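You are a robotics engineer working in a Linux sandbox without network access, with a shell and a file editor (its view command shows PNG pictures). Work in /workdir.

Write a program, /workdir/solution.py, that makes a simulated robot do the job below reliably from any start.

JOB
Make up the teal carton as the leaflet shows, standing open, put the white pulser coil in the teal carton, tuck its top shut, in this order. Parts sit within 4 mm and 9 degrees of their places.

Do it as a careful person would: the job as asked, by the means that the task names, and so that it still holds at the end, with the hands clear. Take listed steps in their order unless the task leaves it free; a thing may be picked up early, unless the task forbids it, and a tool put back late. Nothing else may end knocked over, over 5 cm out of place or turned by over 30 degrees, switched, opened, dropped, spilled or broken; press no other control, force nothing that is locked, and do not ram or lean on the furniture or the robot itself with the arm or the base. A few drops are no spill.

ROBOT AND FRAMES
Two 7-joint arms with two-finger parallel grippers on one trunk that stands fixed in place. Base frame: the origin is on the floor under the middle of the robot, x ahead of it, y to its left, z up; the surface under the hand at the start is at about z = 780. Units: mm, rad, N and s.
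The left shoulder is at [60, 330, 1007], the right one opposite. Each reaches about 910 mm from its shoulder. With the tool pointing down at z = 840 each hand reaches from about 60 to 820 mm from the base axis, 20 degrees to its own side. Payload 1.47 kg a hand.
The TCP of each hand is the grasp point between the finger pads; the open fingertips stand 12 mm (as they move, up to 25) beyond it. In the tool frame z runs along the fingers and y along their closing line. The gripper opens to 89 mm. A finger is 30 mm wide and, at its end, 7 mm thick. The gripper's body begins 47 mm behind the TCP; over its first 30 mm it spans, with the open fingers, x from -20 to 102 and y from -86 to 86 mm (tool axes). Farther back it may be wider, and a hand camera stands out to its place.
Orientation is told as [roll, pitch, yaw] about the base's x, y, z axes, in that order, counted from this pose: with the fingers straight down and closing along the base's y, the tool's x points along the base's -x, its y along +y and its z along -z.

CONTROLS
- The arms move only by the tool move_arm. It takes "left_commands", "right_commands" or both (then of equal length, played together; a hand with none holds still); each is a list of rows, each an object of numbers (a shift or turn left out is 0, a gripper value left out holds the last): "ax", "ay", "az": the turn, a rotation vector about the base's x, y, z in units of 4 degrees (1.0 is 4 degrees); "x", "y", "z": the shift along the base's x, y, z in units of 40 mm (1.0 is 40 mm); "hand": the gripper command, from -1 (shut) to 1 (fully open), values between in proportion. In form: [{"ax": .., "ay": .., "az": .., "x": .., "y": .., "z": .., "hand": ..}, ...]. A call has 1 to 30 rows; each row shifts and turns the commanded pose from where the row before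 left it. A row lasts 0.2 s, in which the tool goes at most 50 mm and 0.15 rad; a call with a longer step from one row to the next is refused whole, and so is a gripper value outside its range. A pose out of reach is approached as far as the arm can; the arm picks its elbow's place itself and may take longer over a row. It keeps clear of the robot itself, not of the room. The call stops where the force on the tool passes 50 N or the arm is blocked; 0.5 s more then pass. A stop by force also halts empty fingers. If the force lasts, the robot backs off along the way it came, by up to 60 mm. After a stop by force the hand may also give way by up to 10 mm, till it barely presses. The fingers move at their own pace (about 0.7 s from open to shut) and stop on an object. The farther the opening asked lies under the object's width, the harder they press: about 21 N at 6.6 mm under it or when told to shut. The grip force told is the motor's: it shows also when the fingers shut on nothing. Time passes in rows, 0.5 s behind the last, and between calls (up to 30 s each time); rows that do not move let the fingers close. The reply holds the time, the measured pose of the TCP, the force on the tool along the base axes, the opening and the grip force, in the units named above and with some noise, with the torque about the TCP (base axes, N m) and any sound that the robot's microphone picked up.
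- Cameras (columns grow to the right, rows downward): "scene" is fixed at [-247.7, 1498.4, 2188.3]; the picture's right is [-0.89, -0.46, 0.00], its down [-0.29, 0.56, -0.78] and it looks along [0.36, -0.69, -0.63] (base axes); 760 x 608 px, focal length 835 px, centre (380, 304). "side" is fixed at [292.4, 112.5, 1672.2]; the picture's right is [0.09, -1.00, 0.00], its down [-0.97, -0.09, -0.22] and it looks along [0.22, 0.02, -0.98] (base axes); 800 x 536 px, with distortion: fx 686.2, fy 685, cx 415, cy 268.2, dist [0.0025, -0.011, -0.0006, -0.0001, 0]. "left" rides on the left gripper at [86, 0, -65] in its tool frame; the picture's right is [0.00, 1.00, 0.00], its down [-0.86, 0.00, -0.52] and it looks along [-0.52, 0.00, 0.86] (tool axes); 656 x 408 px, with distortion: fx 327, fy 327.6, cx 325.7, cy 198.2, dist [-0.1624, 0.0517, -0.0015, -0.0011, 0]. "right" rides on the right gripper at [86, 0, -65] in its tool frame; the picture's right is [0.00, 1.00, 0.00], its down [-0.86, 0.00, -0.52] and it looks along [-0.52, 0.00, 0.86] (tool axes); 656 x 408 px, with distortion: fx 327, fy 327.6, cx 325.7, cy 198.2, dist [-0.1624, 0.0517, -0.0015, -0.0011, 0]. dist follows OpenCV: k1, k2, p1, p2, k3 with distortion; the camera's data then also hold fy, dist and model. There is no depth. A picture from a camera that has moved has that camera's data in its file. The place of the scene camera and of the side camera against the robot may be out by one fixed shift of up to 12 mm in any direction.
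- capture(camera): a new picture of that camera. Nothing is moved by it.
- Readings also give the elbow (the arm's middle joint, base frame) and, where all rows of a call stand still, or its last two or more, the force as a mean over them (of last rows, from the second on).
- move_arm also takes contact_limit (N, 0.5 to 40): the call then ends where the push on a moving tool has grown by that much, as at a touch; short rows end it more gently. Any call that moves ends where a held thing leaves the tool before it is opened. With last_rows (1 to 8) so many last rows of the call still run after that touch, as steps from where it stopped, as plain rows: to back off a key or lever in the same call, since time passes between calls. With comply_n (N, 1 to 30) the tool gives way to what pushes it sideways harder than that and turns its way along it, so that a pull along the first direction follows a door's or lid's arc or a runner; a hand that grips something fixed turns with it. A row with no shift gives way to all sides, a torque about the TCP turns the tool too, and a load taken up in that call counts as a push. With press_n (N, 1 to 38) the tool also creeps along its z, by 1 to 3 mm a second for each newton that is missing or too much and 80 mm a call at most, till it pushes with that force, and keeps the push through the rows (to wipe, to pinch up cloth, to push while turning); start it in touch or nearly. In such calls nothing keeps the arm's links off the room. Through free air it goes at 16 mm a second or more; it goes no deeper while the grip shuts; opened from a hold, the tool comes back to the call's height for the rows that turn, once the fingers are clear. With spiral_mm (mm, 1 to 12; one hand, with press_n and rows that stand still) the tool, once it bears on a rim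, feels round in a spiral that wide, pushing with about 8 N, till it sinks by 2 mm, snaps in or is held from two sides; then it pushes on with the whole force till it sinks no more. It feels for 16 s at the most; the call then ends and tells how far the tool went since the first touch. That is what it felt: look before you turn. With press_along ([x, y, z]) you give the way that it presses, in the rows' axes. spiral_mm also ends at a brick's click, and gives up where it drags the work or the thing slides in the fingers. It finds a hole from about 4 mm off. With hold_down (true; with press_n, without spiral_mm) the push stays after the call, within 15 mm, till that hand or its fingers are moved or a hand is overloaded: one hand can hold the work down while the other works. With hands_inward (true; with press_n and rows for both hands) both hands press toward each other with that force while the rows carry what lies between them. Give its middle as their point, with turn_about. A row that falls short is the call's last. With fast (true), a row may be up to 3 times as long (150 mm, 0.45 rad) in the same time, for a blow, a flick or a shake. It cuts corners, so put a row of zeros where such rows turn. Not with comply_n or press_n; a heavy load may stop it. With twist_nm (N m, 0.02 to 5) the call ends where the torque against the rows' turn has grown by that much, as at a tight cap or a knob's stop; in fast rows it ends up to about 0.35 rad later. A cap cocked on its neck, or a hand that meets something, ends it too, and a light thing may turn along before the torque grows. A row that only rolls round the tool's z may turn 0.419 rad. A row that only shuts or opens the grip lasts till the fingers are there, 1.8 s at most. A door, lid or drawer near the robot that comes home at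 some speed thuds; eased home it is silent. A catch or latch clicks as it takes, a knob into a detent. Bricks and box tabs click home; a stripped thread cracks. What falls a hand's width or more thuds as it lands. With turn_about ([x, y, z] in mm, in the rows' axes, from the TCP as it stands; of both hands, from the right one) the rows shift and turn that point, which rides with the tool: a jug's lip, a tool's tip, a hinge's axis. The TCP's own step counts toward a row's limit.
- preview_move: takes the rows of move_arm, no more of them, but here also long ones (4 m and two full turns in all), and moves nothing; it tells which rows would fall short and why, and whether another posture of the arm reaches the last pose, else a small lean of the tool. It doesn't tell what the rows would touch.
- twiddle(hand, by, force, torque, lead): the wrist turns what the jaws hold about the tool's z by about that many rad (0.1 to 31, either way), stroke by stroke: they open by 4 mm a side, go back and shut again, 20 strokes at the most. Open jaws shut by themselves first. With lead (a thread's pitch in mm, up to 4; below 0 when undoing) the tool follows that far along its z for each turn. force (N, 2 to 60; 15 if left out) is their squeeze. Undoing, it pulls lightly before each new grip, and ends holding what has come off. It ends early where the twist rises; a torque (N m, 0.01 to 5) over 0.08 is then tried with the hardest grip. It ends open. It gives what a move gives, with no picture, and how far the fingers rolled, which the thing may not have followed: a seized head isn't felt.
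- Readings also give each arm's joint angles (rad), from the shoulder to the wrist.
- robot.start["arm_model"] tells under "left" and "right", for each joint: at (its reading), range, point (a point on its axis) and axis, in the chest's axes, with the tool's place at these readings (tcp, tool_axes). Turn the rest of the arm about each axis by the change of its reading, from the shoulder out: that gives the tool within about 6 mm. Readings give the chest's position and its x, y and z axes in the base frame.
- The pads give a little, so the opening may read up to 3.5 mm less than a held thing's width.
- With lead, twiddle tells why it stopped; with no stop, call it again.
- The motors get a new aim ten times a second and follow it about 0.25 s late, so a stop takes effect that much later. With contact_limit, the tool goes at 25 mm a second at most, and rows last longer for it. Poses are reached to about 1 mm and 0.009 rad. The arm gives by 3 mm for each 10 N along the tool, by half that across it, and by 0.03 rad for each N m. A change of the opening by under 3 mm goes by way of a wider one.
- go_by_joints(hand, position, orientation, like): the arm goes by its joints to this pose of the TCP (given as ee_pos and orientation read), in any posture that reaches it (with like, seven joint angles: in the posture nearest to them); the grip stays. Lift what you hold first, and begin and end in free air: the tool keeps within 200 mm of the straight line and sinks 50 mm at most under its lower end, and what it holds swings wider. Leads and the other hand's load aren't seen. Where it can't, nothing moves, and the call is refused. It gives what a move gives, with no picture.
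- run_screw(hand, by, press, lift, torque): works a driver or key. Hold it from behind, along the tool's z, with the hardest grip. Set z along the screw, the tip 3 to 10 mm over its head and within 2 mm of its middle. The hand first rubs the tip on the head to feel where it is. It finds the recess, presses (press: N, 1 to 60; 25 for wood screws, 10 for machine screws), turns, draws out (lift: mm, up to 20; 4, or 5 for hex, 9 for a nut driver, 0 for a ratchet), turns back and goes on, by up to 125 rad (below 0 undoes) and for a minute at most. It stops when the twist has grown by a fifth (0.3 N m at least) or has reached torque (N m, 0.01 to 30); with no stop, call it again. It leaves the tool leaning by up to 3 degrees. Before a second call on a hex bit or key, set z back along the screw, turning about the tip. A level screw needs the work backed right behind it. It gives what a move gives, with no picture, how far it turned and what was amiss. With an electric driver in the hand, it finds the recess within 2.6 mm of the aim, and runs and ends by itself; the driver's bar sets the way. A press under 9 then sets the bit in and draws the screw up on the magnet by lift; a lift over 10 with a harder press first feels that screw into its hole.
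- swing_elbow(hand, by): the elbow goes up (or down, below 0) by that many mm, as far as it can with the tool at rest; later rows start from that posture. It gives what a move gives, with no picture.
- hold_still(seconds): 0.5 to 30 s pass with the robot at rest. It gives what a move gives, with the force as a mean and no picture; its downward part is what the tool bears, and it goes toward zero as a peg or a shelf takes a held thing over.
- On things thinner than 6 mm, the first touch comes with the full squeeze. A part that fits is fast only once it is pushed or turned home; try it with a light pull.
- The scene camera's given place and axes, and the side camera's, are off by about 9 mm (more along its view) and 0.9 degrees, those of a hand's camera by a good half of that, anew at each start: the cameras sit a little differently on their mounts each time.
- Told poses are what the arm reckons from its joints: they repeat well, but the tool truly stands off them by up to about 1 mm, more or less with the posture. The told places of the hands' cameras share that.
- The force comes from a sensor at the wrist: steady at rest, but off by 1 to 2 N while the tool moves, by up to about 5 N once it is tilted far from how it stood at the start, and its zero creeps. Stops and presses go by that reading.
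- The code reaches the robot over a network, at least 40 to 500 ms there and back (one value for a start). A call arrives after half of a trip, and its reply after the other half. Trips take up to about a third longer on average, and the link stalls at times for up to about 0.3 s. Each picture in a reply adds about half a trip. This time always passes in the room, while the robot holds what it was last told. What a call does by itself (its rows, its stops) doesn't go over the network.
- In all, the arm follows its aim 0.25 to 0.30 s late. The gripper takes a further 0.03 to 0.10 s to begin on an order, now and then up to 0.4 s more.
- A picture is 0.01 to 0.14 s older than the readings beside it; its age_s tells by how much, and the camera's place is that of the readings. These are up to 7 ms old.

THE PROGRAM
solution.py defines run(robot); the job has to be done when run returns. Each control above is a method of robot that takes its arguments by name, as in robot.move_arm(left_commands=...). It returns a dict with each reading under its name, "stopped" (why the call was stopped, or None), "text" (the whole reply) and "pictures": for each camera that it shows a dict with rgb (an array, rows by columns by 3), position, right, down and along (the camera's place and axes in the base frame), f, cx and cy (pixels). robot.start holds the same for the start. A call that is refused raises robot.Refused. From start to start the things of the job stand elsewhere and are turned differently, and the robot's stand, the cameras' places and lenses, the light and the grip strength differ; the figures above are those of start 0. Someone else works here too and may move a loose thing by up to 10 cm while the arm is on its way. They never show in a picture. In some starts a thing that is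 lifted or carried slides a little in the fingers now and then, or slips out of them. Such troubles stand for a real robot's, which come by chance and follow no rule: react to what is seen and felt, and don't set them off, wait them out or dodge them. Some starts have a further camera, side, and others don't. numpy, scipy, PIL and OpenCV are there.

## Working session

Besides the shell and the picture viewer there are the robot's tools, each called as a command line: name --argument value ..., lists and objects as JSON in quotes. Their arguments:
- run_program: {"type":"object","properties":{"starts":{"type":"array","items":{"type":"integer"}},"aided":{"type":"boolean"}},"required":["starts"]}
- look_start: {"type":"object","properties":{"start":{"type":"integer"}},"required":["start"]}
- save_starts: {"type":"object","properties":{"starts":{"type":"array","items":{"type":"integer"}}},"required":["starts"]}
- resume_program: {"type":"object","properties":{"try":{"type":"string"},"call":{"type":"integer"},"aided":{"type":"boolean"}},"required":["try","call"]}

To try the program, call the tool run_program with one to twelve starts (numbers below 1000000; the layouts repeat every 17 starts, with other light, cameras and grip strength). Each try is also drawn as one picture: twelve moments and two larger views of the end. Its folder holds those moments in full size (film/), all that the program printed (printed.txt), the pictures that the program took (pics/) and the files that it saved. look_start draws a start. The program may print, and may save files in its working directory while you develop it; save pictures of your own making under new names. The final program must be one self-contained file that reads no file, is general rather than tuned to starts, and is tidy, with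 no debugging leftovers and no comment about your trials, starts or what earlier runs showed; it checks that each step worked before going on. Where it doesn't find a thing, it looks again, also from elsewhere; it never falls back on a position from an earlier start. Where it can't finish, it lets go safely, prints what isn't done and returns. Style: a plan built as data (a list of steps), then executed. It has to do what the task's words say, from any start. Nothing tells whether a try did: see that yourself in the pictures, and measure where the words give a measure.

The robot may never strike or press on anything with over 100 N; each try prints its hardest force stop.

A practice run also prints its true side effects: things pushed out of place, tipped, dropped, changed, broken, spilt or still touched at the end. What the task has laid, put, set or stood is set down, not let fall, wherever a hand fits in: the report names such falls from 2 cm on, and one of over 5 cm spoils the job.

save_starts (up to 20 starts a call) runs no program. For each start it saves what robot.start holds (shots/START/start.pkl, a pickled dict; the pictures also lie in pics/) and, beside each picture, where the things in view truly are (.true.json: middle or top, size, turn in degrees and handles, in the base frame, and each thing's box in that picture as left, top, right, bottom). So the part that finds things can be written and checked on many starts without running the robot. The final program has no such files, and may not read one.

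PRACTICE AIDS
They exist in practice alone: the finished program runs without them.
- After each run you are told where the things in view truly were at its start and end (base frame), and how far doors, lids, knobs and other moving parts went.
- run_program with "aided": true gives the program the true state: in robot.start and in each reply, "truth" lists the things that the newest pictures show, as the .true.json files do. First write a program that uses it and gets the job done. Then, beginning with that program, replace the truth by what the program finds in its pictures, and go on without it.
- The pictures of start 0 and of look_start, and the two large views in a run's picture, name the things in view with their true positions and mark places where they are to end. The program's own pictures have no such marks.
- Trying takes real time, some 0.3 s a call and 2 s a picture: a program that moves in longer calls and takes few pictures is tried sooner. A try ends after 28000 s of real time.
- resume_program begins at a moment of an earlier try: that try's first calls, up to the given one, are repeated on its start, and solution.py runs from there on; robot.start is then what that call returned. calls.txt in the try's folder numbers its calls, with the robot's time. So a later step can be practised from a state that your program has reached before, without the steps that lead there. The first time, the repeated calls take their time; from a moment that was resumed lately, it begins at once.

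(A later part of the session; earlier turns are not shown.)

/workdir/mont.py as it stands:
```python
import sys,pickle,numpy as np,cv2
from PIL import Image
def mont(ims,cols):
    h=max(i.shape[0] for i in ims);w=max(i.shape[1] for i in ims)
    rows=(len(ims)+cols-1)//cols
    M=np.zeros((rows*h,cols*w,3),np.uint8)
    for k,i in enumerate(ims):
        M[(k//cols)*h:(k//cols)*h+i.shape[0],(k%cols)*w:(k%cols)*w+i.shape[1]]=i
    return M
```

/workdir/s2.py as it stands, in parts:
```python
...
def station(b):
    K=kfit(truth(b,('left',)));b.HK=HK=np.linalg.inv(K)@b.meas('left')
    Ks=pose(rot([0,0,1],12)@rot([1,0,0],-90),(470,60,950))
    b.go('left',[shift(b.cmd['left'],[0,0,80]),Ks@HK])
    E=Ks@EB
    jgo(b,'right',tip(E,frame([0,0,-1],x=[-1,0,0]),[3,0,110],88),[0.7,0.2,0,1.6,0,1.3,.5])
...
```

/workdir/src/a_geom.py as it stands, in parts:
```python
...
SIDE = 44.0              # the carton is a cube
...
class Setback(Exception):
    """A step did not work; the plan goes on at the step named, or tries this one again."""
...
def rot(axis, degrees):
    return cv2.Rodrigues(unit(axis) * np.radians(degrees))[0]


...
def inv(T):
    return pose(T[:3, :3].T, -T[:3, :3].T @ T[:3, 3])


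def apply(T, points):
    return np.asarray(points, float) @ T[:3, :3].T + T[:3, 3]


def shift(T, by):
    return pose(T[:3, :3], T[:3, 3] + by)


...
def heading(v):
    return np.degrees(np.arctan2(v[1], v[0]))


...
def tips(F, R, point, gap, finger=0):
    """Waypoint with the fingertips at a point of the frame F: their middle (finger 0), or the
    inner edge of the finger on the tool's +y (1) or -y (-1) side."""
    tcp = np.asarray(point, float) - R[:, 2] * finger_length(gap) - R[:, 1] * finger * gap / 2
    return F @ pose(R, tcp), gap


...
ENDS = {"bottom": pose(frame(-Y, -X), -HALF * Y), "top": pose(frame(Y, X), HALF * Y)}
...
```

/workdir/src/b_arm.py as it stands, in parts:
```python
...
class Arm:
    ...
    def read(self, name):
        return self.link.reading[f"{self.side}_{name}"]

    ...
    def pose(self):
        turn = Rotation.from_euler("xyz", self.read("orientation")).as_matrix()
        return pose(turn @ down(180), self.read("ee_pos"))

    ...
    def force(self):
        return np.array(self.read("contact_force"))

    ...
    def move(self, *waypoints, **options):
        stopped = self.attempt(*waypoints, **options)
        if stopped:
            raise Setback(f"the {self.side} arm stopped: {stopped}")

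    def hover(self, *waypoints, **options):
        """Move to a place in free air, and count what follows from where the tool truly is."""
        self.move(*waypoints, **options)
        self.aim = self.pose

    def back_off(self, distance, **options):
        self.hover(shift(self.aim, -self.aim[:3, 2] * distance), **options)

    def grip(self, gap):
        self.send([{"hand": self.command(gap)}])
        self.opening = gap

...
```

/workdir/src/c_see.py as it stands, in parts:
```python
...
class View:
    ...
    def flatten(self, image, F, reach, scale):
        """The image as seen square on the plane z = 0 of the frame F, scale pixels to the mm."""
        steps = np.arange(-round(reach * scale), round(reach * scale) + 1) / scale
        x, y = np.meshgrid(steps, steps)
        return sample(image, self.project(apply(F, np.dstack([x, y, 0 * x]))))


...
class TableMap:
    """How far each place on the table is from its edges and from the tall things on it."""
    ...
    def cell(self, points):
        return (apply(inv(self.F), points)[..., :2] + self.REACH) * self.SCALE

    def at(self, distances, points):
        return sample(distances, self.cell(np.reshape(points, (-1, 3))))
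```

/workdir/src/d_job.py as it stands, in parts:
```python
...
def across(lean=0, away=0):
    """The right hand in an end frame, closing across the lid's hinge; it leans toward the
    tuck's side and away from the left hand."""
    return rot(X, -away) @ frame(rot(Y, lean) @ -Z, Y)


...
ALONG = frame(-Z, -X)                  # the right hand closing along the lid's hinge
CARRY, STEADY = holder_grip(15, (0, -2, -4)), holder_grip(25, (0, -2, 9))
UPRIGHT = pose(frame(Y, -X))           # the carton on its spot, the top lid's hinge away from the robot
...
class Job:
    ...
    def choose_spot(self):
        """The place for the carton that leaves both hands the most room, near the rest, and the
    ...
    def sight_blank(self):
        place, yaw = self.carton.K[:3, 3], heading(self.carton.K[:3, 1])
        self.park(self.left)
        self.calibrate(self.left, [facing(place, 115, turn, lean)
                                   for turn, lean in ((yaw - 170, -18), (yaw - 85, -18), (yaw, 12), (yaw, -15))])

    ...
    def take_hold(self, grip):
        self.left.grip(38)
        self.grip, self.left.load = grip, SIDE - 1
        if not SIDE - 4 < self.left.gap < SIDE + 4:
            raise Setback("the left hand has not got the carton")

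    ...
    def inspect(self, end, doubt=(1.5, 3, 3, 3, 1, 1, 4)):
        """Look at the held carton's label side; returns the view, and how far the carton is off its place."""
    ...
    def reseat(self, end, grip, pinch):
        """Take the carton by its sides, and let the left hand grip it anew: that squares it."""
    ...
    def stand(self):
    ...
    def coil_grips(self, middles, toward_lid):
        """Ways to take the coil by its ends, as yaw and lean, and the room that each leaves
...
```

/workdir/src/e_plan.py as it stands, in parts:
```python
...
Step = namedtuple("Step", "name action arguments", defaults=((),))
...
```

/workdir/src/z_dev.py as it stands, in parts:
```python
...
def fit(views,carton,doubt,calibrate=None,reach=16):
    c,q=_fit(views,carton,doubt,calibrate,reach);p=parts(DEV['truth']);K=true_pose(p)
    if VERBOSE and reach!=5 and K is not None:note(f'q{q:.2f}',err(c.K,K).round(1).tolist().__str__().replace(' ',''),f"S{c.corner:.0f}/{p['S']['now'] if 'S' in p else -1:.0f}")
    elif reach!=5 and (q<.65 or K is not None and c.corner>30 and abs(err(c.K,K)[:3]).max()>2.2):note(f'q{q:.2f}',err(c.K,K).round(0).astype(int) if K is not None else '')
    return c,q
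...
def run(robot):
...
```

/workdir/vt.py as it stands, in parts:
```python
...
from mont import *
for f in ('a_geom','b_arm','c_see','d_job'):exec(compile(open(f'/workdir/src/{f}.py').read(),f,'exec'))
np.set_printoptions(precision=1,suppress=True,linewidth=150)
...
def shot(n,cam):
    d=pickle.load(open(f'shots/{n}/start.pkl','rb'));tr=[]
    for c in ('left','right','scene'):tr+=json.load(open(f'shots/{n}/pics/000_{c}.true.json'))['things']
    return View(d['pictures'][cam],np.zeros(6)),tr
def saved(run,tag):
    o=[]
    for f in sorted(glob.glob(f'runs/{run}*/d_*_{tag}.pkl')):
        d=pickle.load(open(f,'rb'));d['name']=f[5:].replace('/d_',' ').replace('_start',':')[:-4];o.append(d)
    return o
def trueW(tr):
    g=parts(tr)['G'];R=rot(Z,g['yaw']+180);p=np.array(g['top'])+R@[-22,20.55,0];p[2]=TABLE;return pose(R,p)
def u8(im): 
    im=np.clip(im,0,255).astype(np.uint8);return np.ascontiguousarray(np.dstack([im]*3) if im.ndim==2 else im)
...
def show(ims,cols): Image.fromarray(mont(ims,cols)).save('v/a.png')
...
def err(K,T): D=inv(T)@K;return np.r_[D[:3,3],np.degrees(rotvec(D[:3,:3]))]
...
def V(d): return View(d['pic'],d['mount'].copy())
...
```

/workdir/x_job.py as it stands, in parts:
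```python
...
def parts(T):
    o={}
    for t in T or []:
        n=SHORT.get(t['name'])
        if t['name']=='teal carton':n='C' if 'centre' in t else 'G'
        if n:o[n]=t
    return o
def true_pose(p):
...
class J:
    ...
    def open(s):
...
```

run_program --starts '[0,4,7,9]' --aided true

```text
start 0: the program ran to its end; ended at 227 s after 125 calls; force stops 0; side effects: teal carton is still touched; teal carton  back is still touched; picture: runs/048_start0/film.png
truly, at the start (base frame, mm): white pulser coil middle [490.0, 47.0, 790.0], turned -53.0 degrees; teal carton top [603.0, 192.0, 819.0], turned -167.0 degrees; back box flap middle [565.0, -144.0, 915.0], turned to -18.0 degrees (shut 90.0, open -18.0); left box flap middle [456.0, -230.0, 912.0], turned to -18.0 degrees (shut 90.0, open -18.0); sealed carton middle [495.0, -183.0, 850.0], turned 0.0 degrees; sealed carton middle [542.0, -183.0, 850.0], turned 0.0 degrees; sealed carton middle [495.0, -230.0, 850.0], turned 0.0 degrees; sealed carton middle [588.0, -183.0, 850.0], turned 0.0 degrees; top tuck middle [540.0, 272.0, 802.0], turned to 0.0 degrees (shut 90.0, open 0.0); sealed carton middle [542.0, -230.0, 850.0], turned 0.0 degrees; top lid middle [546.0, 245.0, 802.0], turned to 0.0 degrees (shut 90.0, open 0.0); carton panel middle [556.0, 202.0, 802.0], turned to 6.0 degrees (shut 0.0, open 90.0); sealed carton middle [588.0, -230.0, 850.0], turned 0.0 degrees; sealed carton middle [635.0, -183.0, 850.0], turned 0.0 degrees; side panel middle [556.0, 202.0, 799.0], turned to 6.0 degrees (shut 0.0, open 90.0); sealed carton middle [495.0, -276.0, 850.0], turned 0.0 degrees
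truly, at the end (base frame, mm): teal carton middle [450.0, 80.0, 936.0], turned -75.0 degrees; white pulser coil middle [490.0, 47.0, 790.0], turned -53.0 degrees; teal carton top [471.0, 87.0, 915.0], turned -75.0 degrees; top tuck middle [488.0, 85.0, 1007.0], turned to 0.0 degrees (shut 90.0, open 0.0); carton panel middle [466.0, 107.0, 937.0], turned to 87.7 degrees (shut 0.0, open 90.0); top far-side dust flap middle [468.0, 106.0, 969.0], turned to 0.0 degrees (shut 90.0, open 0.0); top lid middle [491.0, 87.0, 980.0], turned to 9.8 degrees (shut 90.0, open 0.0); bottom far-side dust flap middle [467.0, 96.0, 914.0], turned to 89.4 degrees (shut 90.0, open 0.0); top label-side dust flap middle [478.0, 62.0, 967.0], turned to -0.0 degrees (shut 90.0, open 0.0); carton panel middle [494.0, 90.0, 935.0], turned to 87.6 degrees (shut 0.0, open 90.0); bottom lid middle [471.0, 87.0, 913.0], turned to 90.0 degrees (shut 90.0, open 0.0); bottom tuck middle [490.0, 92.0, 920.0], turned to 103.0 degrees (shut 90.0, open 0.0); bottom label-side dust flap middle [476.0, 75.0, 915.0], turned to 99.7 degrees (shut 90.0, open 0.0); side panel middle [478.0, 63.0, 935.0], turned to 87.7 degrees (shut 0.0, open 90.0); blank rest middle [580.0, 208.0, 789.0], turned -77.0 degrees; back box flap middle [565.0, -144.0, 915.0], turned to -18.0 degrees (shut 90.0, open -18.0)
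truly, parts that move: back box flap turns from 90 (shut) to -18 (open) degrees: -18 at the start, -18 to -18 on the way, -18 at the end; left box flap turns from 90 (shut) to -18 (open) degrees: -18 at the start, -18 to -18 on the way, -18 at the end; top tuck turns from 90 (shut) to 0 (open) degrees: 0 at the start, 0 to 0 on the way, 0 at the end; top lid turns from 90 (shut) to 0 (open) degrees: 0 at the start, -0.4 to 9.8 on the way, 9.8 at the end; carton panel turns from 0 (shut) to 90 (open) degrees: 6 at the start, 6 to 6 on the way, 6 at the end; side panel turns from 0 (shut) to 90 (open) degrees: 6 at the start, 6 to 93.7 on the way, 87.7 at the end; right box flap turns from 90 (shut) to -18 (open) degrees: -18 at the start, -18 to -18 on the way, -18 at the end; front box flap turns from 90 (shut) to -18 (open) degrees: -18 at the start, -18 to -18 on the way, -18 at the end
2 survey: spot [473. 146.] 14 mount [-3.4 -0.7 -7.2] coil err [ 0.3 -1. ]
66 creaseb: saw -26/59 true -26/62
80 tuckb: [V q0.86 was [0.5,-0.1,-0.3,0.2] true [-1.0,0.1,0.8,0.4] 69/62 71/62/87/100 S90] 21.2 F3.2 20.6 F0.8 F0.5 90/103/89/100
111 check_hold: short [474.  78. 984.] 14 [ 8.  1. 22.] [ 0.2  0.4  0.7  1.5 -0.2  1.2  0.7]
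check the hold: the right arm stopped: it fell short
116 check_hold: short [ 481.   79. 1066.] 14 [ -6.  -2. -22.] [ 0.3  0.4  0.7  1.3 -0.3  1.5  0.7] short [474.  78. 982.] 14 [ 9.  0. 22.] [ 0.2  0.4  0.7  1.5 -0.2  1.2  0.7]
check the hold: the right arm stopped: it fell short
121 check_hold: short [ 482.   78. 1064.] 14 [ -5.  -3. -22.] [ 0.3  0.4  0.6  1.3 -0.3  1.5  0.7] q0.57 [ 1  3  0 18  0  0] short [474.  78. 986.] 14 [ 8. -1. 19.] [ 0.2  0.4  0.7  1.5 -0.2  1.2  0.6]
check the hold: the right arm stopped: it fell short
Not done: check the hold, crease the top tuck, lay the top lid back, stand the carton, pick up the coil, put the coil in, steady the carton, fold the top dust flaps, tuck the top shut, let go
calls 125 t 227

start 4: the program ran to its end; ended at 308 s after 191 calls; force stops 0; side effects: none; picture: runs/048_start4/film.png
truly, at the start (base frame, mm): white pulser coil middle [533.0, 124.0, 790.0], turned 102.0 degrees; teal carton top [558.0, 196.0, 819.0], turned 175.0 degrees; left box flap middle [456.0, -230.0, 912.0], turned to -18.0 degrees (shut 90.0, open -18.0); back box flap middle [565.0, -144.0, 915.0], turned to -18.0 degrees (shut 90.0, open -18.0); top tuck middle [523.0, 293.0, 802.0], turned to 0.0 degrees (shut 90.0, open 0.0); top lid middle [521.0, 265.0, 802.0], turned to 0.0 degrees (shut 90.0, open 0.0); sealed carton middle [495.0, -183.0, 850.0], turned 0.0 degrees; carton panel middle [517.0, 221.0, 802.0], turned to 6.0 degrees (shut 0.0, open 90.0); side panel middle [517.0, 221.0, 799.0], turned to 6.0 degrees (shut 0.0, open 90.0); top far-side dust flap middle [562.0, 249.0, 800.0], turned to 0.0 degrees (shut 90.0, open 0.0); sealed carton middle [542.0, -183.0, 850.0], turned 0.0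 degrees; sealed carton middle [495.0, -230.0, 850.0], turned 0.0 degrees; carton panel middle [561.0, 217.0, 800.0], turned to 6.0 degrees (shut 0.0, open 90.0); bottom label-side dust flap middle [513.0, 189.0, 799.0], turned to -0.0 degrees (shut 90.0, open 0.0); blank rest middle [541.0, 219.0, 789.0], turned -95.0 degrees; sealed carton middle [542.0, -230.0, 850.0], turned 0.0 degrees
truly, at the end (base frame, mm): teal carton middle [453.0, 2.0, 803.0], turned -74.0 degrees; white pulser coil middle [476.0, 7.0, 792.0], turned 16.0 degrees; teal carton top [475.0, 8.0, 783.0], turned -74.0 degrees; top lid middle [475.0, 6.0, 826.0], turned to 90.0 degrees (shut 90.0, open 0.0); top far-side dust flap middle [473.0, 18.0, 825.0], turned to 89.3 degrees (shut 90.0, open 0.0); carton panel middle [469.0, 28.0, 803.0], turned to 87.9 degrees (shut 0.0, open 90.0); top tuck middle [456.0, 1.0, 819.0], turned to 102.0 degrees (shut 90.0, open 0.0); blank rest middle [542.0, 218.0, 789.0], turned -95.0 degrees; back box flap middle [565.0, -149.0, 917.0], turned to -10.9 degrees (shut 90.0, open -18.0); side panel middle [481.0, -15.0, 803.0], turned to 87.9 degrees (shut 0.0, open 90.0); carton panel middle [497.0, 12.0, 803.0], turned to 88.0 degrees (shut 0.0, open 90.0); bottom far-side dust flap middle [470.0, 17.0, 781.0], turned to 89.2 degrees (shut 90.0, open 0.0); bottom tuck middle [494.0, 13.0, 787.0], turned to 103.2 degrees (shut 90.0, open 0.0); bottom lid middle [475.0, 8.0, 780.0], turned to 90.0 degrees (shut 90.0, open 0.0); bottom label-side dust flap middle [479.0, -3.0, 781.0], turned to 89.3 degrees (shut 90.0, open 0.0); sealed carton middle [495.0, -184.0, 850.0], turned 0.0 degrees
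truly, parts that move: left box flap turns from 90 (shut) to -18 (open) degrees: -18 at the start, -18 to -18 on the way, -18 at the end; back box flap turns from 90 (shut) to -18 (open) degrees: -18 at the start, -18 to -10.9 on the way, -10.9 at the end; top tuck turns from 90 (shut) to 0 (open) degrees: 0 at the start, 0 to 103.2 on the way, 102 at the end; top lid turns from 90 (shut) to 0 (open) degrees: 0 at the start, -95 to 90 on the way, 90 at the end; carton panel turns from 0 (shut) to 90 (open) degrees: 6 at the start, 6 to 6 on the way, 6 at the end; side panel turns from 0 (shut) to 90 (open) degrees: 6 at the start, 6 to 134.4 on the way, 87.9 at the end; top far-side dust flap turns from 90 (shut) to 0 (open) degrees: 0 at the start, 0 to 100 on the way, 89.3 at the end; carton panel turns from 0 (shut) to 90 (open) degrees: 6 at the start, 6 to 6 on the way, 6 at the end
2 survey: spot [473.   8.] 14 mount [ 6.5 -1.1  5.6] coil err [-0.3  2. ]
66 creaseb: saw -58/81 true -60/86
80 tuckb: [V q0.67 was [-1.2,-0.4,-0.5,0.2] true [0.0,0.5,0.2,0.2] 68/85 66/86/86/97 S90] 21.2 F0.5 F0.2 90/105/89/100
110 creaset: saw -32/73 true -31/73
133 pick_coil: coil err [-0.9 -0.2]
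141 put_coil: in K [  1.7 -11.5  -0.6] -5.0 0 seen [ 1.  -1.8] -66/73/0/-0
168 tuckt: [V q0.71 was [0.2,-0.3,-1.1,0.2] true [0.9,-0.0,0.6,0.0] 68/77 68/82/85/100 S89] 21.2 F0.1 F0.5 90/102/89/100
The coil is in the carton, and the carton is shut.
calls 191 t 308

start 7: the program ran to its end; ended at 218 s after 132 calls; force stops 0; side effects: teal carton is still touched; teal carton  back is still touched; picture: runs/048_start7/film.png
truly, at the start (base frame, mm): white pulser coil middle [592.0, -78.0, 790.0], turned 136.0 degrees; teal carton top [508.0, 138.0, 819.0], turned -113.0 degrees; top tuck middle [406.0, 133.0, 802.0], turned to 0.0 degrees (shut 90.0, open 0.0); top far-side dust flap middle [459.0, 157.0, 800.0], turned to 0.0 degrees (shut 90.0, open 0.0); top lid middle [431.0, 123.0, 802.0], turned to 0.0 degrees (shut 90.0, open 0.0); carton panel middle [489.0, 146.0, 800.0], turned to 6.0 degrees (shut 0.0, open 90.0); carton panel middle [472.0, 105.0, 802.0], turned to 6.0 degrees (shut 0.0, open 90.0); bottom far-side dust flap middle [519.0, 134.0, 799.0], turned to 0.0 degrees (shut 90.0, open 0.0); blank rest middle [482.0, 128.0, 789.0], turned -23.0 degrees; bottom lid middle [530.0, 129.0, 796.0], turned to -0.0 degrees (shut 90.0, open 0.0); bottom label-side dust flap middle [502.0, 92.0, 799.0], turned to -0.0 degrees (shut 90.0, open 0.0); bottom tuck middle [556.0, 118.0, 796.0], turned to -0.0 degrees (shut 90.0, open 0.0); carton leaflet middle [753.0, 154.0, 913.0], turned -47.0 degrees; back box flap middle [784.0, -127.0, 915.0], turned to -18.0 degrees (shut 90.0, open -18.0)
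truly, at the end (base frame, mm): teal carton middle [485.0, 45.0, 939.0], turned -76.0 degrees; white pulser coil middle [592.0, -78.0, 790.0], turned 136.0 degrees; teal carton top [506.0, 49.0, 918.0], turned -76.0 degrees; carton panel middle [501.0, 72.0, 938.0], turned to 90.7 degrees (shut 0.0, open 90.0); top tuck middle [530.0, 58.0, 1010.0], turned to 0.0 degrees (shut 90.0, open 0.0); top far-side dust flap middle [503.0, 73.0, 971.0], turned to 0.0 degrees (shut 90.0, open 0.0); top lid middle [529.0, 57.0, 983.0], turned to -1.3 degrees (shut 90.0, open 0.0); bottom far-side dust flap middle [502.0, 60.0, 917.0], turned to 89.3 degrees (shut 90.0, open 0.0); top label-side dust flap middle [511.0, 29.0, 972.0], turned to -0.0 degrees (shut 90.0, open 0.0); carton panel middle [528.0, 56.0, 938.0], turned to 90.6 degrees (shut 0.0, open 90.0); bottom lid middle [506.0, 49.0, 916.0], turned to 90.0 degrees (shut 90.0, open 0.0); bottom tuck middle [526.0, 54.0, 922.0], turned to 102.6 degrees (shut 90.0, open 0.0); bottom label-side dust flap middle [510.0, 39.0, 918.0], turned to 93.8 degrees (shut 90.0, open 0.0); side panel middle [512.0, 28.0, 939.0], turned to 90.7 degrees (shut 0.0, open 90.0); blank rest middle [482.0, 128.0, 789.0], turned -23.0 degrees; carton leaflet middle [753.0, 154.0, 913.0], turned -47.0 degrees
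truly, parts that move: top tuck turns from 90 (shut) to 0 (open) degrees: 0 at the start, 0 to 0 on the way, 0 at the end; top far-side dust flap turns from 90 (shut) to 0 (open) degrees: 0 at the start, 0 to 0 on the way, 0 at the end; top lid turns from 90 (shut) to 0 (open) degrees: 0 at the start, -1.3 to 0.2 on the way, -1.3 at the end; carton panel turns from 0 (shut) to 90 (open) degrees: 6 at the start, 6 to 6 on the way, 6 at the end; carton panel turns from 0 (shut) to 90 (open) degrees: 6 at the start, 6 to 6 on the way, 6 at the end; bottom far-side dust flap turns from 90 (shut) to 0 (open) degrees: 0 at the start, 0 to 93.8 on the way, 89.3 at the end; bottom lid turns from 90 (shut) to 0 (open) degrees: -0 at the start, -58.5 to 90 on the way, 90 at the end; bottom label-side dust flap turns from 90 (shut) to 0 (open) degrees: -0 at the start, -0 to 93.9 on the way, 93.8 at the end
2 survey: spot [563.  68.] 14 mount [-0.6  2.5 -0.6] coil err [ 0.3 -0.3]
74 creaseb: saw -27/66 true -28/69
88 tuckb: [V q0.88 was [0.3,-0.5,-0.6,0.2] true [-0.1,-0.0,0.4,0.2] 64/67 64/69/85/94 S90] 21.2 F2.1 20.6 F1.1 F0.3 90/103/89/94
118 check_hold: short [509.  43. 985.] 14 [ 8. -2. 22.] [ 0.2  0.4  0.6  1.5 -0.1  1.2  0.5]
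check the hold: the right arm stopped: it fell short
123 check_hold: short [ 516.   41. 1066.] 13 [ -7.  -1. -22.] [ 0.3  0.4  0.5  1.3 -0.2  1.4  0.6] short [508.  43. 985.] 14 [ 8. -1. 22.] [ 0.2  0.4  0.6  1.5 -0.1  1.2  0.5]
check the hold: the right arm stopped: it fell short
128 check_hold: short [ 517.   42. 1067.] 14 [ -6.  -1. -22.] [ 0.3  0.4  0.5  1.3 -0.2  1.4  0.6] short [509.  43. 985.] 14 [ 8. -1. 22.] [ 0.2  0.4  0.6  1.5 -0.2  1.2  0.5]
check the hold: the right arm stopped: it fell short
Not done: check the hold, crease the top tuck, lay the top lid back, stand the carton, pick up the coil, put the coil in, steady the carton, fold the top dust flaps, tuck the top shut, let go
calls 132 t 218

start 9: the program ran to its end; ended at 223 s after 120 calls; force stops 0; side effects: teal carton is still touched; teal carton  back is still touched; picture: runs/048_start9/film.png
truly, at the start (base frame, mm): white pulser coil middle [530.0, 56.0, 790.0], turned 94.0 degrees; teal carton top [571.0, 212.0, 819.0], turned 171.0 degrees; back box flap middle [565.0, -194.0, 915.0], turned to -18.0 degrees (shut 90.0, open -18.0); top tuck middle [542.0, 311.0, 802.0], turned to 0.0 degrees (shut 90.0, open 0.0); top lid middle [538.0, 283.0, 802.0], turned to 0.0 degrees (shut 90.0, open 0.0); carton panel middle [531.0, 239.0, 802.0], turned to 6.0 degrees (shut 0.0, open 90.0); side panel middle [531.0, 239.0, 799.0], turned to 6.0 degrees (shut 0.0, open 90.0); top far-side dust flap middle [578.0, 265.0, 800.0], turned to 0.0 degrees (shut 90.0, open 0.0); carton panel middle [574.0, 233.0, 800.0], turned to 6.0 degrees (shut 0.0, open 90.0); bottom label-side dust flap middle [524.0, 208.0, 799.0], turned to -0.0 degrees (shut 90.0, open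 0.0); left box flap middle [456.0, -280.0, 912.0], turned to -18.0 degrees (shut 90.0, open -18.0); sealed carton middle [495.0, -233.0, 850.0], turned 0.0 degrees; blank rest middle [555.0, 236.0, 789.0], turned -99.0 degrees; sealed carton middle [542.0, -233.0, 850.0], turned 0.0 degrees; bottom far-side dust flap middle [570.0, 200.0, 799.0], turned to 0.0 degrees (shut 90.0, open 0.0); bottom lid middle [567.0, 189.0, 796.0], turned to -0.0 degrees (shut 90.0, open 0.0)
truly, at the end (base frame, mm): teal carton middle [449.0, 78.0, 936.0], turned -66.0 degrees; white pulser coil middle [530.0, 56.0, 790.0], turned 94.0 degrees; teal carton top [470.0, 85.0, 915.0], turned -66.0 degrees; carton panel middle [461.0, 107.0, 935.0], turned to 90.1 degrees (shut 0.0, open 90.0); top tuck middle [494.0, 101.0, 1007.0], turned to 0.0 degrees (shut 90.0, open 0.0); top far-side dust flap middle [462.0, 109.0, 967.0], turned to 0.0 degrees (shut 90.0, open 0.0); top lid middle [492.0, 99.0, 980.0], turned to -3.6 degrees (shut 90.0, open 0.0); bottom far-side dust flap middle [464.0, 95.0, 913.0], turned to 89.3 degrees (shut 90.0, open 0.0); carton panel middle [490.0, 96.0, 935.0], turned to 90.0 degrees (shut 0.0, open 90.0); top label-side dust flap middle [478.0, 67.0, 969.0], turned to -0.0 degrees (shut 90.0, open 0.0); bottom tuck middle [488.0, 94.0, 919.0], turned to 104.7 degrees (shut 90.0, open 0.0); bottom lid middle [470.0, 85.0, 913.0], turned to 90.0 degrees (shut 90.0, open 0.0); bottom label-side dust flap middle [475.0, 76.0, 916.0], turned to 100.0 degrees (shut 90.0, open 0.0); side panel middle [479.0, 66.0, 937.0], turned to 90.1 degrees (shut 0.0, open 90.0); blank rest middle [556.0, 235.0, 789.0], turned -99.0 degrees; carton leaflet middle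 [744.0, 62.0, 913.0], turned -92.0 degrees
truly, parts that move: back box flap turns from 90 (shut) to -18 (open) degrees: -18 at the start, -18 to -18 on the way, -18 at the end; top tuck turns from 90 (shut) to 0 (open) degrees: 0 at the start, 0 to 0 on the way, 0 at the end; top lid turns from 90 (shut) to 0 (open) degrees: 0 at the start, -3.6 to 0.2 on the way, -3.6 at the end; carton panel turns from 0 (shut) to 90 (open) degrees: 6 at the start, 6 to 6 on the way, 6 at the end; side panel turns from 0 (shut) to 90 (open) degrees: 6 at the start, 6 to 133.8 on the way, 90.1 at the end; top far-side dust flap turns from 90 (shut) to 0 (open) degrees: 0 at the start, 0 to 0 on the way, 0 at the end; carton panel turns from 0 (shut) to 90 (open) degrees: 6 at the start, 6 to 6 on the way, 6 at the end; bottom label-side dust flap turns from 90 (shut) to 0 (open) degrees: -0 at the start, -0 to 100 on the way, 100 at the end
2 survey: spot [473. 152.] 23 mount [ 4.2  2.6 -4.6] coil err [-0.7  0.3]
66 creaseb: saw -32/73 true -32/76
80 tuckb: [V q0.70 was [0.1,-0.1,-1.0,-0.1] true [0.7,0.5,0.7,-0.1] 65/77 65/76/85/97 S91] 21.2 F0.1 F0.2 90/105/89/100
106 check_hold: short [473.  81. 984.] 23 [ 8.  1. 22.] [ 0.3  0.4  0.6  1.5 -0.2  1.3  0.5]
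check the hold: the right arm stopped: it fell short
111 check_hold: short [ 482.   82. 1066.] 23 [ -6.  -3. -21.] [ 0.3  0.4  0.6  1.3 -0.2  1.5  0.5] short [473.  81. 984.] 23 [ 8. -0. 22.] [ 0.3  0.4  0.6  1.5 -0.2  1.3  0.5]
check the hold: the right arm stopped: it fell short
116 check_hold: short [ 481.   80. 1066.] 23 [ -6.  -2. -21.] [ 0.3  0.4  0.6  1.3 -0.2  1.4  0.5] short [473.  81. 984.] 23 [ 8. -0. 22.] [ 0.3  0.4  0.6  1.5 -0.2  1.3  0.5]
check the hold: the right arm stopped: it fell short
Not done: check the hold, crease the top tuck, lay the top lid back, stand the carton, pick up the coil, put the coil in, steady the carton, fold the top dust flaps, tuck the top shut, let go
calls 120 t 223
```

```bash
cd /workdir && python3 - <<'E'
from vt import *
for s in (0,7,9,4):
    for d in saved(f'048_start{s}','check_hold')+saved(f'048_start{s}','tuckb')[-1:]:
        K=true_pose(parts(d['truth']));g=STEADY if 'check' in d['name'] else CARRY
        print(d['name'],err(K,d['left']@inv(g)),d['gaps'])
L=pickle.load(open('runs/048_start7/log.pkl','rb'))
for c,tag,n,k,o in L:
    if 108<=c<=123 and n!='capture':print(c,tag,n,len(list(k.values())[0]),np.array(o['left_ee_pos']),np.array(o['right_ee_pos']),np.array(o['left_contact_force']),np.array(o['right_contact_force']),o['left_finger_gap'],o['right_finger_gap'],o['stopped'])
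print([o['text'] for c,tag,n,k,o in L if c==123][0][:700])
E
```

```text
048:0 0113_check_hold [ 0.  -2.4 -1.  -0.3 -0.2  0.5] (45.6, 58.0)
048:0 0118_check_hold [-0.2 -2.6 -1.5 -3.6  0.5 -0.1] (45.6, 60.1)
048:0 0123_check_hold [-0.1 -3.2 -1.8 -6.   0.3 -0.1] (45.6, 59.2)
048:0 0101_tuckb [-0.4 -0.8 -0.4 -0.   0.1 -0.1] (45.6, 23.7)
048:7 0120_check_hold [ 0.1 -1.4 -1.6 -1.5 -0.5  0.7] (45.6, 58.0)
048:7 0125_check_hold [ 0.1 -1.5 -1.7 -1.2 -0.6  0.4] (45.6, 58.8)
048:7 0130_check_hold [ 0.2 -1.5 -1.9 -1.2 -0.5  0.4] (45.6, 58.8)
048:7 0108_tuckb [-0.1 -1.6 -0.7 -1.5  0.1 -0.1] (45.6, 24.4)
048:9 0108_check_hold [ 0.  -1.9 -0.  -0.1 -0.2  0.1] (45.5, 58.1)
048:9 0113_check_hold [-0.  -2.3 -0.2 -0.5 -0.1  0.1] (45.5, 60.1)
048:9 0118_check_hold [ 0.1 -2.2 -0.2 -0.4 -0.1  0.1] (45.5, 60.1)
048:9 0096_tuckb [-0.2 -1.9 -0.6 -0.  -0.2  0.1] (45.5, 23.8)
048:4 0110_check_hold [-0.5  0.9 -0.5  0.4 -0.7  0.7] (45.6, 58.1)
048:4 0098_tuckb [ 1.1 -1.4 -0.8  0.3 -0.3  0.3] (45.6, 24.0)
109 turn_over move_arm 13 [503.9  62.1 945.3] [ 508.8   43.3 1068. ] [ 1.  -0.4 -0.2] [ 0.3 -0.1  0.1] 45.6 59.5 None
110 turn_over move_arm 7 [503.8  62.1 945.4] [508.9  43.5 986.3] [ 1.  -0.5  0. ] [0.3 0.1 0.1] 45.6 59.5 None
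111 turn_over move_arm 1 [503.8  62.  945.4] [508.8  43.5 986.5] [ 0.9 -0.6 -0.1] [0.3 0.3 0. ] 45.6 45.6 None
112 turn_over move_arm 1 [503.9  62.  945.4] [508.9  43.5 986.4] [ 0.9 -0.6 -0.1] [0.5 0.  0.1] 53.5 45.6 None
113 turn_over move_arm 7 [503.9  62.1 945.4] [513.6  25.1 984.3] [ 0.9 -0.8  0. ] [ 0.1 -0.1  0.1] 53.5 45.6 None
114 turn_over move_arm 1 [504.   62.2 945.3] [513.6  25.2 984.2] [ 1.  -0.3 -0.1] [ 0.2 -0.3  0.3] 45.6 45.6 None
115 turn_over move_arm 1 [504.   62.3 945.3] [513.6  25.2 984.2] [ 0.9 -0.6  0. ] [ 0.1 -0.1  0.2] 45.6 58.0 None
116 turn_over move_arm 5 [504.   62.3 945.3] [ 516.5   10.1 1067.8] [ 0.9 -0.8  0. ] [ 0.1 -0.3 -0.1] 45.6 58.0 None
117 turn_over move_arm 4 [504.   62.3 945.3] [ 515.7 -109.8 1107.6] [ 1.1 -0.6  0. ] [ 0.2 -0.1  0. ] 45.6 58.0 None
118 turn_over move_arm 26 [500.8  74.1 958.2] [ 516.2 -109.6 1107.3] [ 0.7 -1.3 -0.3] [ 0.2 -0.2 -0.2] 45.6 58.0 None
119 check_hold move_arm 13 [501.1  74.1 958.4] [ 513.6   23.1 1072.5] [ 0.7 -1.  -0.2] [0.3 0.1 0.1] 45.6 58.0 None
121 check_hold move_arm 13 [501.   74.2 958.4] [ 508.6   42.7 1066.3] [ 0.4 -1.4 -0.1] [ 0.1 -0.1  0.2] 45.6 58.8 None
122 check_hold move_arm 7 [498.5  81.4 946.4] [ 516.2   41.4 1006.4] [ -0.6   9.4 -27.2] [  1.5 -10.8  27.4] 45.6 61.6 None
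123 check_hold move_arm 5 [501.5  75.8 958.5] [ 509.7   40.6 1044.3] [-0.1  2.5 -1.1] [ 1.2 -4.   0.9] 45.6 58.3 None
clock: 199.4
left_ee_pos: [501.5, 75.8, 958.5]
left_orientation: [-0.012, 1.15, 1.803]
left_contact_force: [-0.1, 2.5, -1.1]
left_moment: [-0.45, -0.06, -0.07]
left_finger_gap: 45.6
left_grip_force: 17.0
left_joint angles: [-0.613, -0.005, 0.813, 2.386, 1.58, 0.97, -2.293]
left_elbow: [109.9, 318.9, 1300.0]
right_ee_pos: [509.7, 40.6, 1044.3]
right_orientation: [-0.014, 0.002, -2.902]
right_contact_force: [1.2, -4.0, 0.9]
right_moment: [0.29, 0.1, 0.0]
right_finger_gap: 58.3
right_grip_force: 0.1
right_joint angles: [0.276, 0.414, 0.548, 1.337, -0.202, 1.438, 0.572]
right_elbow: [204.8, -260.0, 1256.8]
right joints allow a turn about the tool's z of: [2.618, -4.014]
chest position: [-0.1, 0.
```

```bash
cd /workdir && python3 - <<'E'
from vt import *
for d in saved('048_start4','*'):
    f=[t for t in d['truth'] if t['name']=='back box flap']
    if f:print(d['name'],f[0].get('now'),end='; ')
print(f)
L=pickle.load(open('runs/048_start4/log.pkl','rb'))
for c,tag,n,k,o in L:
    if 158<=c<=170 and n!='capture':print(c,tag,n,np.array(o['right_ee_pos']),np.degrees(o['right_orientation']),np.array(o['right_contact_force']),np.array(o['right_joint angles']),o['right_elbow'])
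print([t for t in shot(4,'right')[1] if 'box' in t['name']][:6])
st=pickle.load(open(glob.glob('runs/048_start4/state_*sight_blank.pkl')[0],'rb'))[2]['table']
t=TableMap.__new__(TableMap);vars(t).update(st)
print([int(t.at(t.to_tall,[500,y,780])[0]) for y in range(-160,40,20)])
E
```

```text
048:4 0006_survey -18.0; 048:4 0008_survey -18.0; 048:4 0010_survey -18.0; 048:4 0016_survey -18.0; 048:4 0018_survey -18.0; 048:4 0020_survey -18.0; 048:4 0056_square -18.0; 048:4 0066_square -18.0; 048:4 0074_creaseb -18.0; 048:4 0087_tuckb -18.0; 048:4 0098_tuckb -18.0; 048:4 0110_check_hold -18.0; 048:4 0118_creaset -18.0; 048:4 0130_stand -18.0; 048:4 0132_stand -18.0; 048:4 0143_put_coil -18.0; 048:4 0150_put_coil -18.0; 048:4 0152_steady -18.0; 048:4 0154_steady -18.0; 048:4 0159_steady -18.0; 048:4 0175_tuckt -10.9; 048:4 0184_tuckt -10.9; 048:4 0188_finish -10.9; 048:4 0190_finish -10.9; [{'name': 'back box flap', 'centre': [565.0, -149.0, 917.0], 'handles': [[565.0, -144.0, 942.0]], 'moves': 'turns', 'axis': [1.0, 0.0, 0.0], 'pivot': [565.0, -157.0, 881.0], 'now': -10.9, 'shut_open': [90.0, -18.0]}]
158 steady move_arm [480.8 -16.6 926.7] [ -0.5 -19.9 106.8] [ 0.1  0.  -0.2] [0.2 0.2 0.4 2.  0.3 0.9 1.6] [154.0, -295.0, 1287.0]
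160 push_flaps move_arm [486.2 -34.7 894.1] [  0.3   0.3 106.7] [0.5 0.  0.3] [ 0.3  0.3  0.3  2.  -0.1  1.   2. ] [171.0, -277.0, 1278.0]
161 push_flaps move_arm [485.3 -33.9 862.1] [  0.2   0.9 106.2] [0.2 0.  0. ] [ 0.3  0.3  0.3  2.  -0.1  0.9  2. ] [181.9, -272.2, 1272.1]
162 push_flaps move_arm [478.9 -10.1 850.1] [  0.1   0.9 106.2] [ 0.2 -2.   3.5] [ 0.3  0.4  0.4  2.  -0.2  0.9  2.1] [193.9, -265.0, 1264.9]
163 push_flaps hold_still [478.7 -10.1 850.1] [  0.    0.9 106.2] [ 1.  -1.4  3.6] [ 0.3  0.4  0.4  2.  -0.2  0.9  2.1] [193.1, -265.0, 1264.9]
164 push_flaps move_arm [465.3  32.6 883.8] [  0.  -34.4 106.6] [-0.1  0.   0.5] [0.  0.3 0.6 2.1 0.6 0.7 1.4] [192.1, -298.2, 1272.0]
165 push_flaps move_arm [465.4  33.2 868. ] [  0.2 -34.5 106.5] [0.3 0.  0.2] [0.  0.3 0.6 2.1 0.6 0.7 1.4] [200.0, -296.9, 1267.1]
166 push_flaps move_arm [471.4  14.  852. ] [  0.  -34.6 106.6] [-0.6 -0.6  4.2] [0.  0.4 0.6 2.1 0.6 0.7 1.3] [206.0, -301.8, 1264.9]
167 push_flaps hold_still [471.4  14.  852.1] [  0.  -34.5 106.6] [-0.6 -0.5  4.4] [0.  0.4 0.5 2.1 0.6 0.7 1.3] [206.0, -301.8, 1264.9]
168 push_flaps move_arm [475.2   8.5 913.6] [ -0.1   0.4 106.5] [ 0.2 -0.2 -0.1] [ 0.3  0.3  0.4  1.9 -0.1  1.   2.1] [176.0, -268.1, 1273.8]
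169 tuckt move_arm [501.   16.2 898.5] [  0.3   0.6 106.5] [ 0.1 -0.1  0.3] [ 0.4  0.4  0.4  1.8 -0.2  1.   2.1] [200.9, -258.3, 1259.1]
170 tuckt move_arm [500.6  16.1 898.5] [  0.2   0.6 106.5] [0.3 0.  0.2] [ 0.4  0.4  0.4  1.8 -0.2  1.   2.1] [200.9, -258.3, 1259.1]
[{'name': 'left box flap', 'centre': [456.0, -230.0, 912.0], 'handles': [[448.0, -230.0, 936.0]], 'moves': 'turns', 'axis': [0.0, 1.0, 0.0], 'pivot': [469.0, -230.0, 878.0], 'now': -18.0, 'shut_open': [90.0, -18.0]}, {'name': 'back box flap', 'centre': [565.0, -144.0, 915.0], 'handles': [[565.0, -136.0, 940.0]], 'moves': 'turns', 'axis': [1.0, 0.0, 0.0], 'pivot': [565.0, -157.0, 881.0], 'now': -18.0, 'shut_open': [90.0, -18.0]}, {'name': 'left box flap', 'centre': [456.0, -230.0, 912.0], 'handles': [[448.0, -230.0, 936.0]], 'moves': 'turns', 'axis': [0.0, 1.0, 0.0], 'pivot': [469.0, -230.0, 878.0], 'now': -18.0, 'shut_open': [90.0, -18.0], 'box': [66, 182, 230, 202]}, {'name': 'back box flap', 'centre': [565.0, -144.0, 915.0], 'handles': [[565.0, -136.0, 940.0]], 'moves': 'turns', 'axis': [1.0, 0.0, 0.0], 'pivot': [565.0, -157.0, 881.0], 'now': -18.0, 'shut_open': [90.0, -18.0], 'box': [232, 186, 266, 351]}, {'name': 'left box flap', 'centre': [456.0, -230.0, 912.0], 'handles': [[448.0, -230.0, 936.0]], 'moves': 'turns', 'axis': [0.0, 1.0, 0.0], 'pivot': [469.0, -230.0, 878.0], 'now': -18.0, 'shut_open': [90.0, -18.0], 'box': [0, 429, 145, 608]}, {'name': 'back box flap', 'centre': [565.0, -144.0, 915.0], 'handles': [[565.0, -136.0, 940.0]], 'moves': 'turns', 'axis': [1.0, 0.0, 0.0], 'pivot': [565.0, -157.0, 881.0], 'now': -18.0, 'shut_open': [90.0, -18.0], 'box': [149, 418, 370, 608]}]
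[0, 0, 12, 32, 52, 72, 92, 112, 132, 152]
```

View /workdir/runs/048_start4/film/10_287s.png

```text
The path /workdir/runs/048_start4/film/10_287s.png does not exist. Please provide a valid path.
```

```bash
cd /workdir && ls runs/048_start4/film; cat runs/048_start4/calls.txt | sed -n '158,172p' | tr '\n' ';'
```

```text
00_0s.png
01_20s.png
02_42s.png
03_62s.png
04_81s.png
05_99s.png
06_128s.png
07_150s.png
08_182s.png
09_215s.png
10_270s.png
11_308s.png
158 259.0 s move_arm;159 259.1 s capture;160 260.6 s move_arm;161 262.1 s move_arm;162 265.1 s move_arm;163 266.8 s hold_still;164 268.9 s move_arm;165 270.2 s move_arm;166 273.2 s move_arm;167 275.9 s hold_still;168 278.3 s move_arm;169 279.4 s move_arm;170 280.3 s move_arm;171 282.2 s move_arm;172 285.8 s move_arm;
```

```bash
cd /workdir
cat > ed.py <<'E'
class Ed:
    def __init__(s,f): s.p=f'/workdir/src/{f}.py';s.s=open(s.p).read()
    def rep(s,a,b):
        assert s.s.count(a)==1,(s.s.count(a),a);s.s=s.s.replace(a,b);return s
    def cut(s,a,b,new):
        i=s.s.index(a);j=s.s.index(b,i+1) if b else len(s.s);s.s=s.s[:i]+new+s.s[j:];return s
    def save(s): open(s.p,'w').write(s.s)
E
python3 - <<'E'
from ed import Ed
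e=Ed('d_job')
e.cut('    def reseat(self','    def stand(self)','''    def reseat(self, grip, pinch):
        """Take the carton by its sides, and let the left hand grip it anew: that squares it."""
        left, right, end = self.left, self.right, ENDS["bottom"]
        K = self.held
        seen = apply(inv(K), self.carton.K[:3, 3])
        E = K @ pose(p=seen * (0, 1, 1)) @ end
        right.hover(tips(E, ALONG, (0, 0, 75), 60))
        right.move(tips(E, ALONG, (0, 0, 30), 60), tips(E, ALONG, (0, 0, -8.5), SIDE)[0], step=15)
        right.grip(pinch)
        left.grip(54)
        right.move(tips(left.pose @ inv(grip) @ end, ALONG, (0, 0, -8.5), SIDE)[0], step=3, turn=0.05)
        try:
            self.take_hold(grip)
        finally:
            right.grip(58)
            right.back_off(85, step=20)

    def square(self):
        self.right.hover(tips(self.held @ ENDS["bottom"], across(away=20), (0, 60, 120), 60))
        self.inspect("bottom", (1.5, 5, 5, 6, 1, 1, 10))
        self.reseat(CARRY, 43)
        self.carton = replace(self.carton, corner=90)
        _, off, turn = self.inspect("bottom")
        if abs(self.carton.corner - 90) > 2.5 or abs(off).max() > 4 or abs(turn).max() > 4:
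            raise Setback("the carton is not square in the hand")

    def roll(self, way, K):
        left, right = self.left, self.right
        right.hover(shift(right.aim, (0, -120, 40)))
        left.hover(left.aim @ pose(rot(Z, 90 * way)), self.station @ K @ STEADY)

    def turn_over(self):
        self.reseat(STEADY, 41)
        self.roll(1, UPRIGHT)
        _, off, turn = self.inspect("top")
        if abs(off).max() > 5 or abs(turn).max() > 5:
            self.roll(-1, INVERTED)
            self.inspect("bottom", (1.5, 5, 5, 6, 1, 1, 2))
            raise Setback("the carton has slid in the fingers")

''')
e.rep('self.station @ pose(rot(X, -90)) @ CARRY','self.station @ INVERTED @ CARRY')
e.rep('STATION = 170 ','INVERTED = pose(rot(X, -90))\nSTATION = 170 ')
e.rep('> T[2, 3] + 8:','> T[2, 3] + 10:')
e.rep('''            for behind, need in ((-80, 64), (0, 112),''','''            for behind, need in ((-100, 66), (-80, 75), (0, 112),''')
e.rep('np.arange(21.2, 18.5, -0.55)','np.arange(21.3, 18.5, -0.55)')
e.rep('''                if arm.force[2] - rest < 1.3:
                    break''','''                if arm.force[2] - rest < 2:
                    break''')
e.rep('''        self.carton = replace(self.carton, bottom=(*self.carton.bottom[:2], 60))
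''','''        self.carton = replace(self.carton, bottom=(*self.carton.bottom[:2], 60))
        self.inspect("bottom")
''')
e.rep('''        self.carton = replace(self.carton, top=(*self.carton.top[:2], 60))
''','''        self.carton = replace(self.carton, top=(*self.carton.top[:2], 60))
        self.inspect("top")
''')
e.rep('''        self.carton, share = fit([view], replace(self.carton, K=K), doubt)
''','''        self.carton, share = fit([view], replace(self.carton, K=K), doubt)
        self.E = self.carton.K @ ENDS[end]
''')
e.rep('''        self.E = self.carton.K @ ENDS["top"]
''','')
e.save()
Ed('e_plan').rep('    Step("check the hold", Job.check_hold),\n','').save()
E
cat > t2.py <<'E'
from vt import *
for n in range(17):
    v,tr=shot(n,'right');w,_=shot(n,'left');p=parts(tr);c=p['coil']
    j=Job.__new__(Job);j.rest=trueW(tr);j.coil=pose(rot(Z,c['yaw']),[*c['centre'][:2],799]);j.table=TableMap([v,w],j.rest[:3,3]);j.choose_spot()
    b=[t for t in tr if t['name']=='back box flap']
    print(n,'coil',j.coil[:2,3],'rest',j.rest[:2,3].round(),'spot',j.spot[:2,3],round(heading(j.spot[:3,0])),'st',j.station[:2,3],'room',j.coil_grips(j.spot[None,:3,3],j.spot[:3,0])[1].max().round(),'box',b and round(j.spot[1,3]-b[0]['handles'][0][1]))
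E
python3 t2.py
```

```text
0 coil [490.  47.] rest [577. 207.] spot [467. 158.] 14 st [467.  86.] room 19.0 box 294
1 coil [534. -44.] rest [525.  77.] spot [ 467. -124.] 14 st [ 467. -124.] room 19.0 box 212
2 coil [ 539. -125.] rest [511. 129.] spot [473. -52.] 14 st [473. -52.] room 15.0 box 184
3 coil [549. -71.] rest [559.  82.] spot [479. 152.] 14 st [473.  80.] room 20.0 box 388
4 coil [533. 124.] rest [538. 218.] spot [473.  14.] 14 st [473.  20.] room 5.0 box 150
5 coil [491.  32.] rest [524. 103.] spot [569. -94.] -2 st [569. -94.] room 20.0 box 192
6 coil [583.  18.] rest [507. 172.] spot [473.  80.] 14 st [473.  80.] room 20.0 box 266
7 coil [592. -78.] rest [480. 126.] spot [455. -88.] 14 st [455. -88.] room 19.0 box 33
8 coil [598. -93.] rest [546.  22.] spot [491. 128.] 14 st [479.  74.] room 19.0 box 464
9 coil [530.  56.] rest [552. 236.] spot [467. 158.] 23 st [473.  80.] room 17.0 box 344
10 coil [540.  52.] rest [536. 187.] spot [479. -40.] 14 st [479. -40.] room 18.0 box 196
11 coil [555.  56.] rest [537. 223.] spot [473.  -4.] 14 st [473.  -4.] room 18.0 box 182
12 coil [489. -49.] rest [549.  76.] spot [ 569. -136.] -2 st [ 569. -136.] room 18.0 box 200
13 coil [581.  37.] rest [548. 199.] spot [473.  26.] 14 st [473.  26.] room 17.0 box 262
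14 coil [573. -77.] rest [574.  48.] spot [497. 128.] 14 st [473.  80.] room 19.0 box 464
15 coil [536. -62.] rest [529.  75.] spot [467. 170.] 23 st [473.  80.] room 20.0 box 456
16 coil [ 517. -164.] rest [531.  64.] spot [485. 152.] 14 st [473.  80.] room 20.0 box 438
```

```bash
cd /workdir && cat > t3.py <<'E'
from vt import *
def pic(t,views,extra=()):
    o=[]
    for v in views:
        im=u8(v.flatten(v.rgb*v.valid[...,None],t.F,t.REACH,t.SCALE))
        for m,c in((t.to_edge>0,(255,255,0)),(t.to_tall==0,(255,0,0))):
            cs,_=cv2.findContours(np.uint8(m),cv2.RETR_LIST,cv2.CHAIN_APPROX_NONE);cv2.drawContours(im,cs,-1,c,1)
        for p in extra:cv2.circle(im,tuple(int(x) for x in t.cell(p)),4,(255,0,255),-1)
        o.append(im[60:400,80:380])
    return o
if __name__=='__main__':
    v,tr=shot(7,'right');w,_=shot(7,'left');t=TableMap([v,w],trueW(tr)[:3,3]);ims=pic(t,[v,w],[(455,-88,780)])
    ds=saved('048_start7','survey');vs=[V(d) for d in ds[3:5]];t=TableMap([v]+vs,trueW(tr)[:3,3]);ims+=pic(t,vs,[(563,68,780)])
    show(ims,4)
E
python3 t3.py
```

```text
(no output)
```

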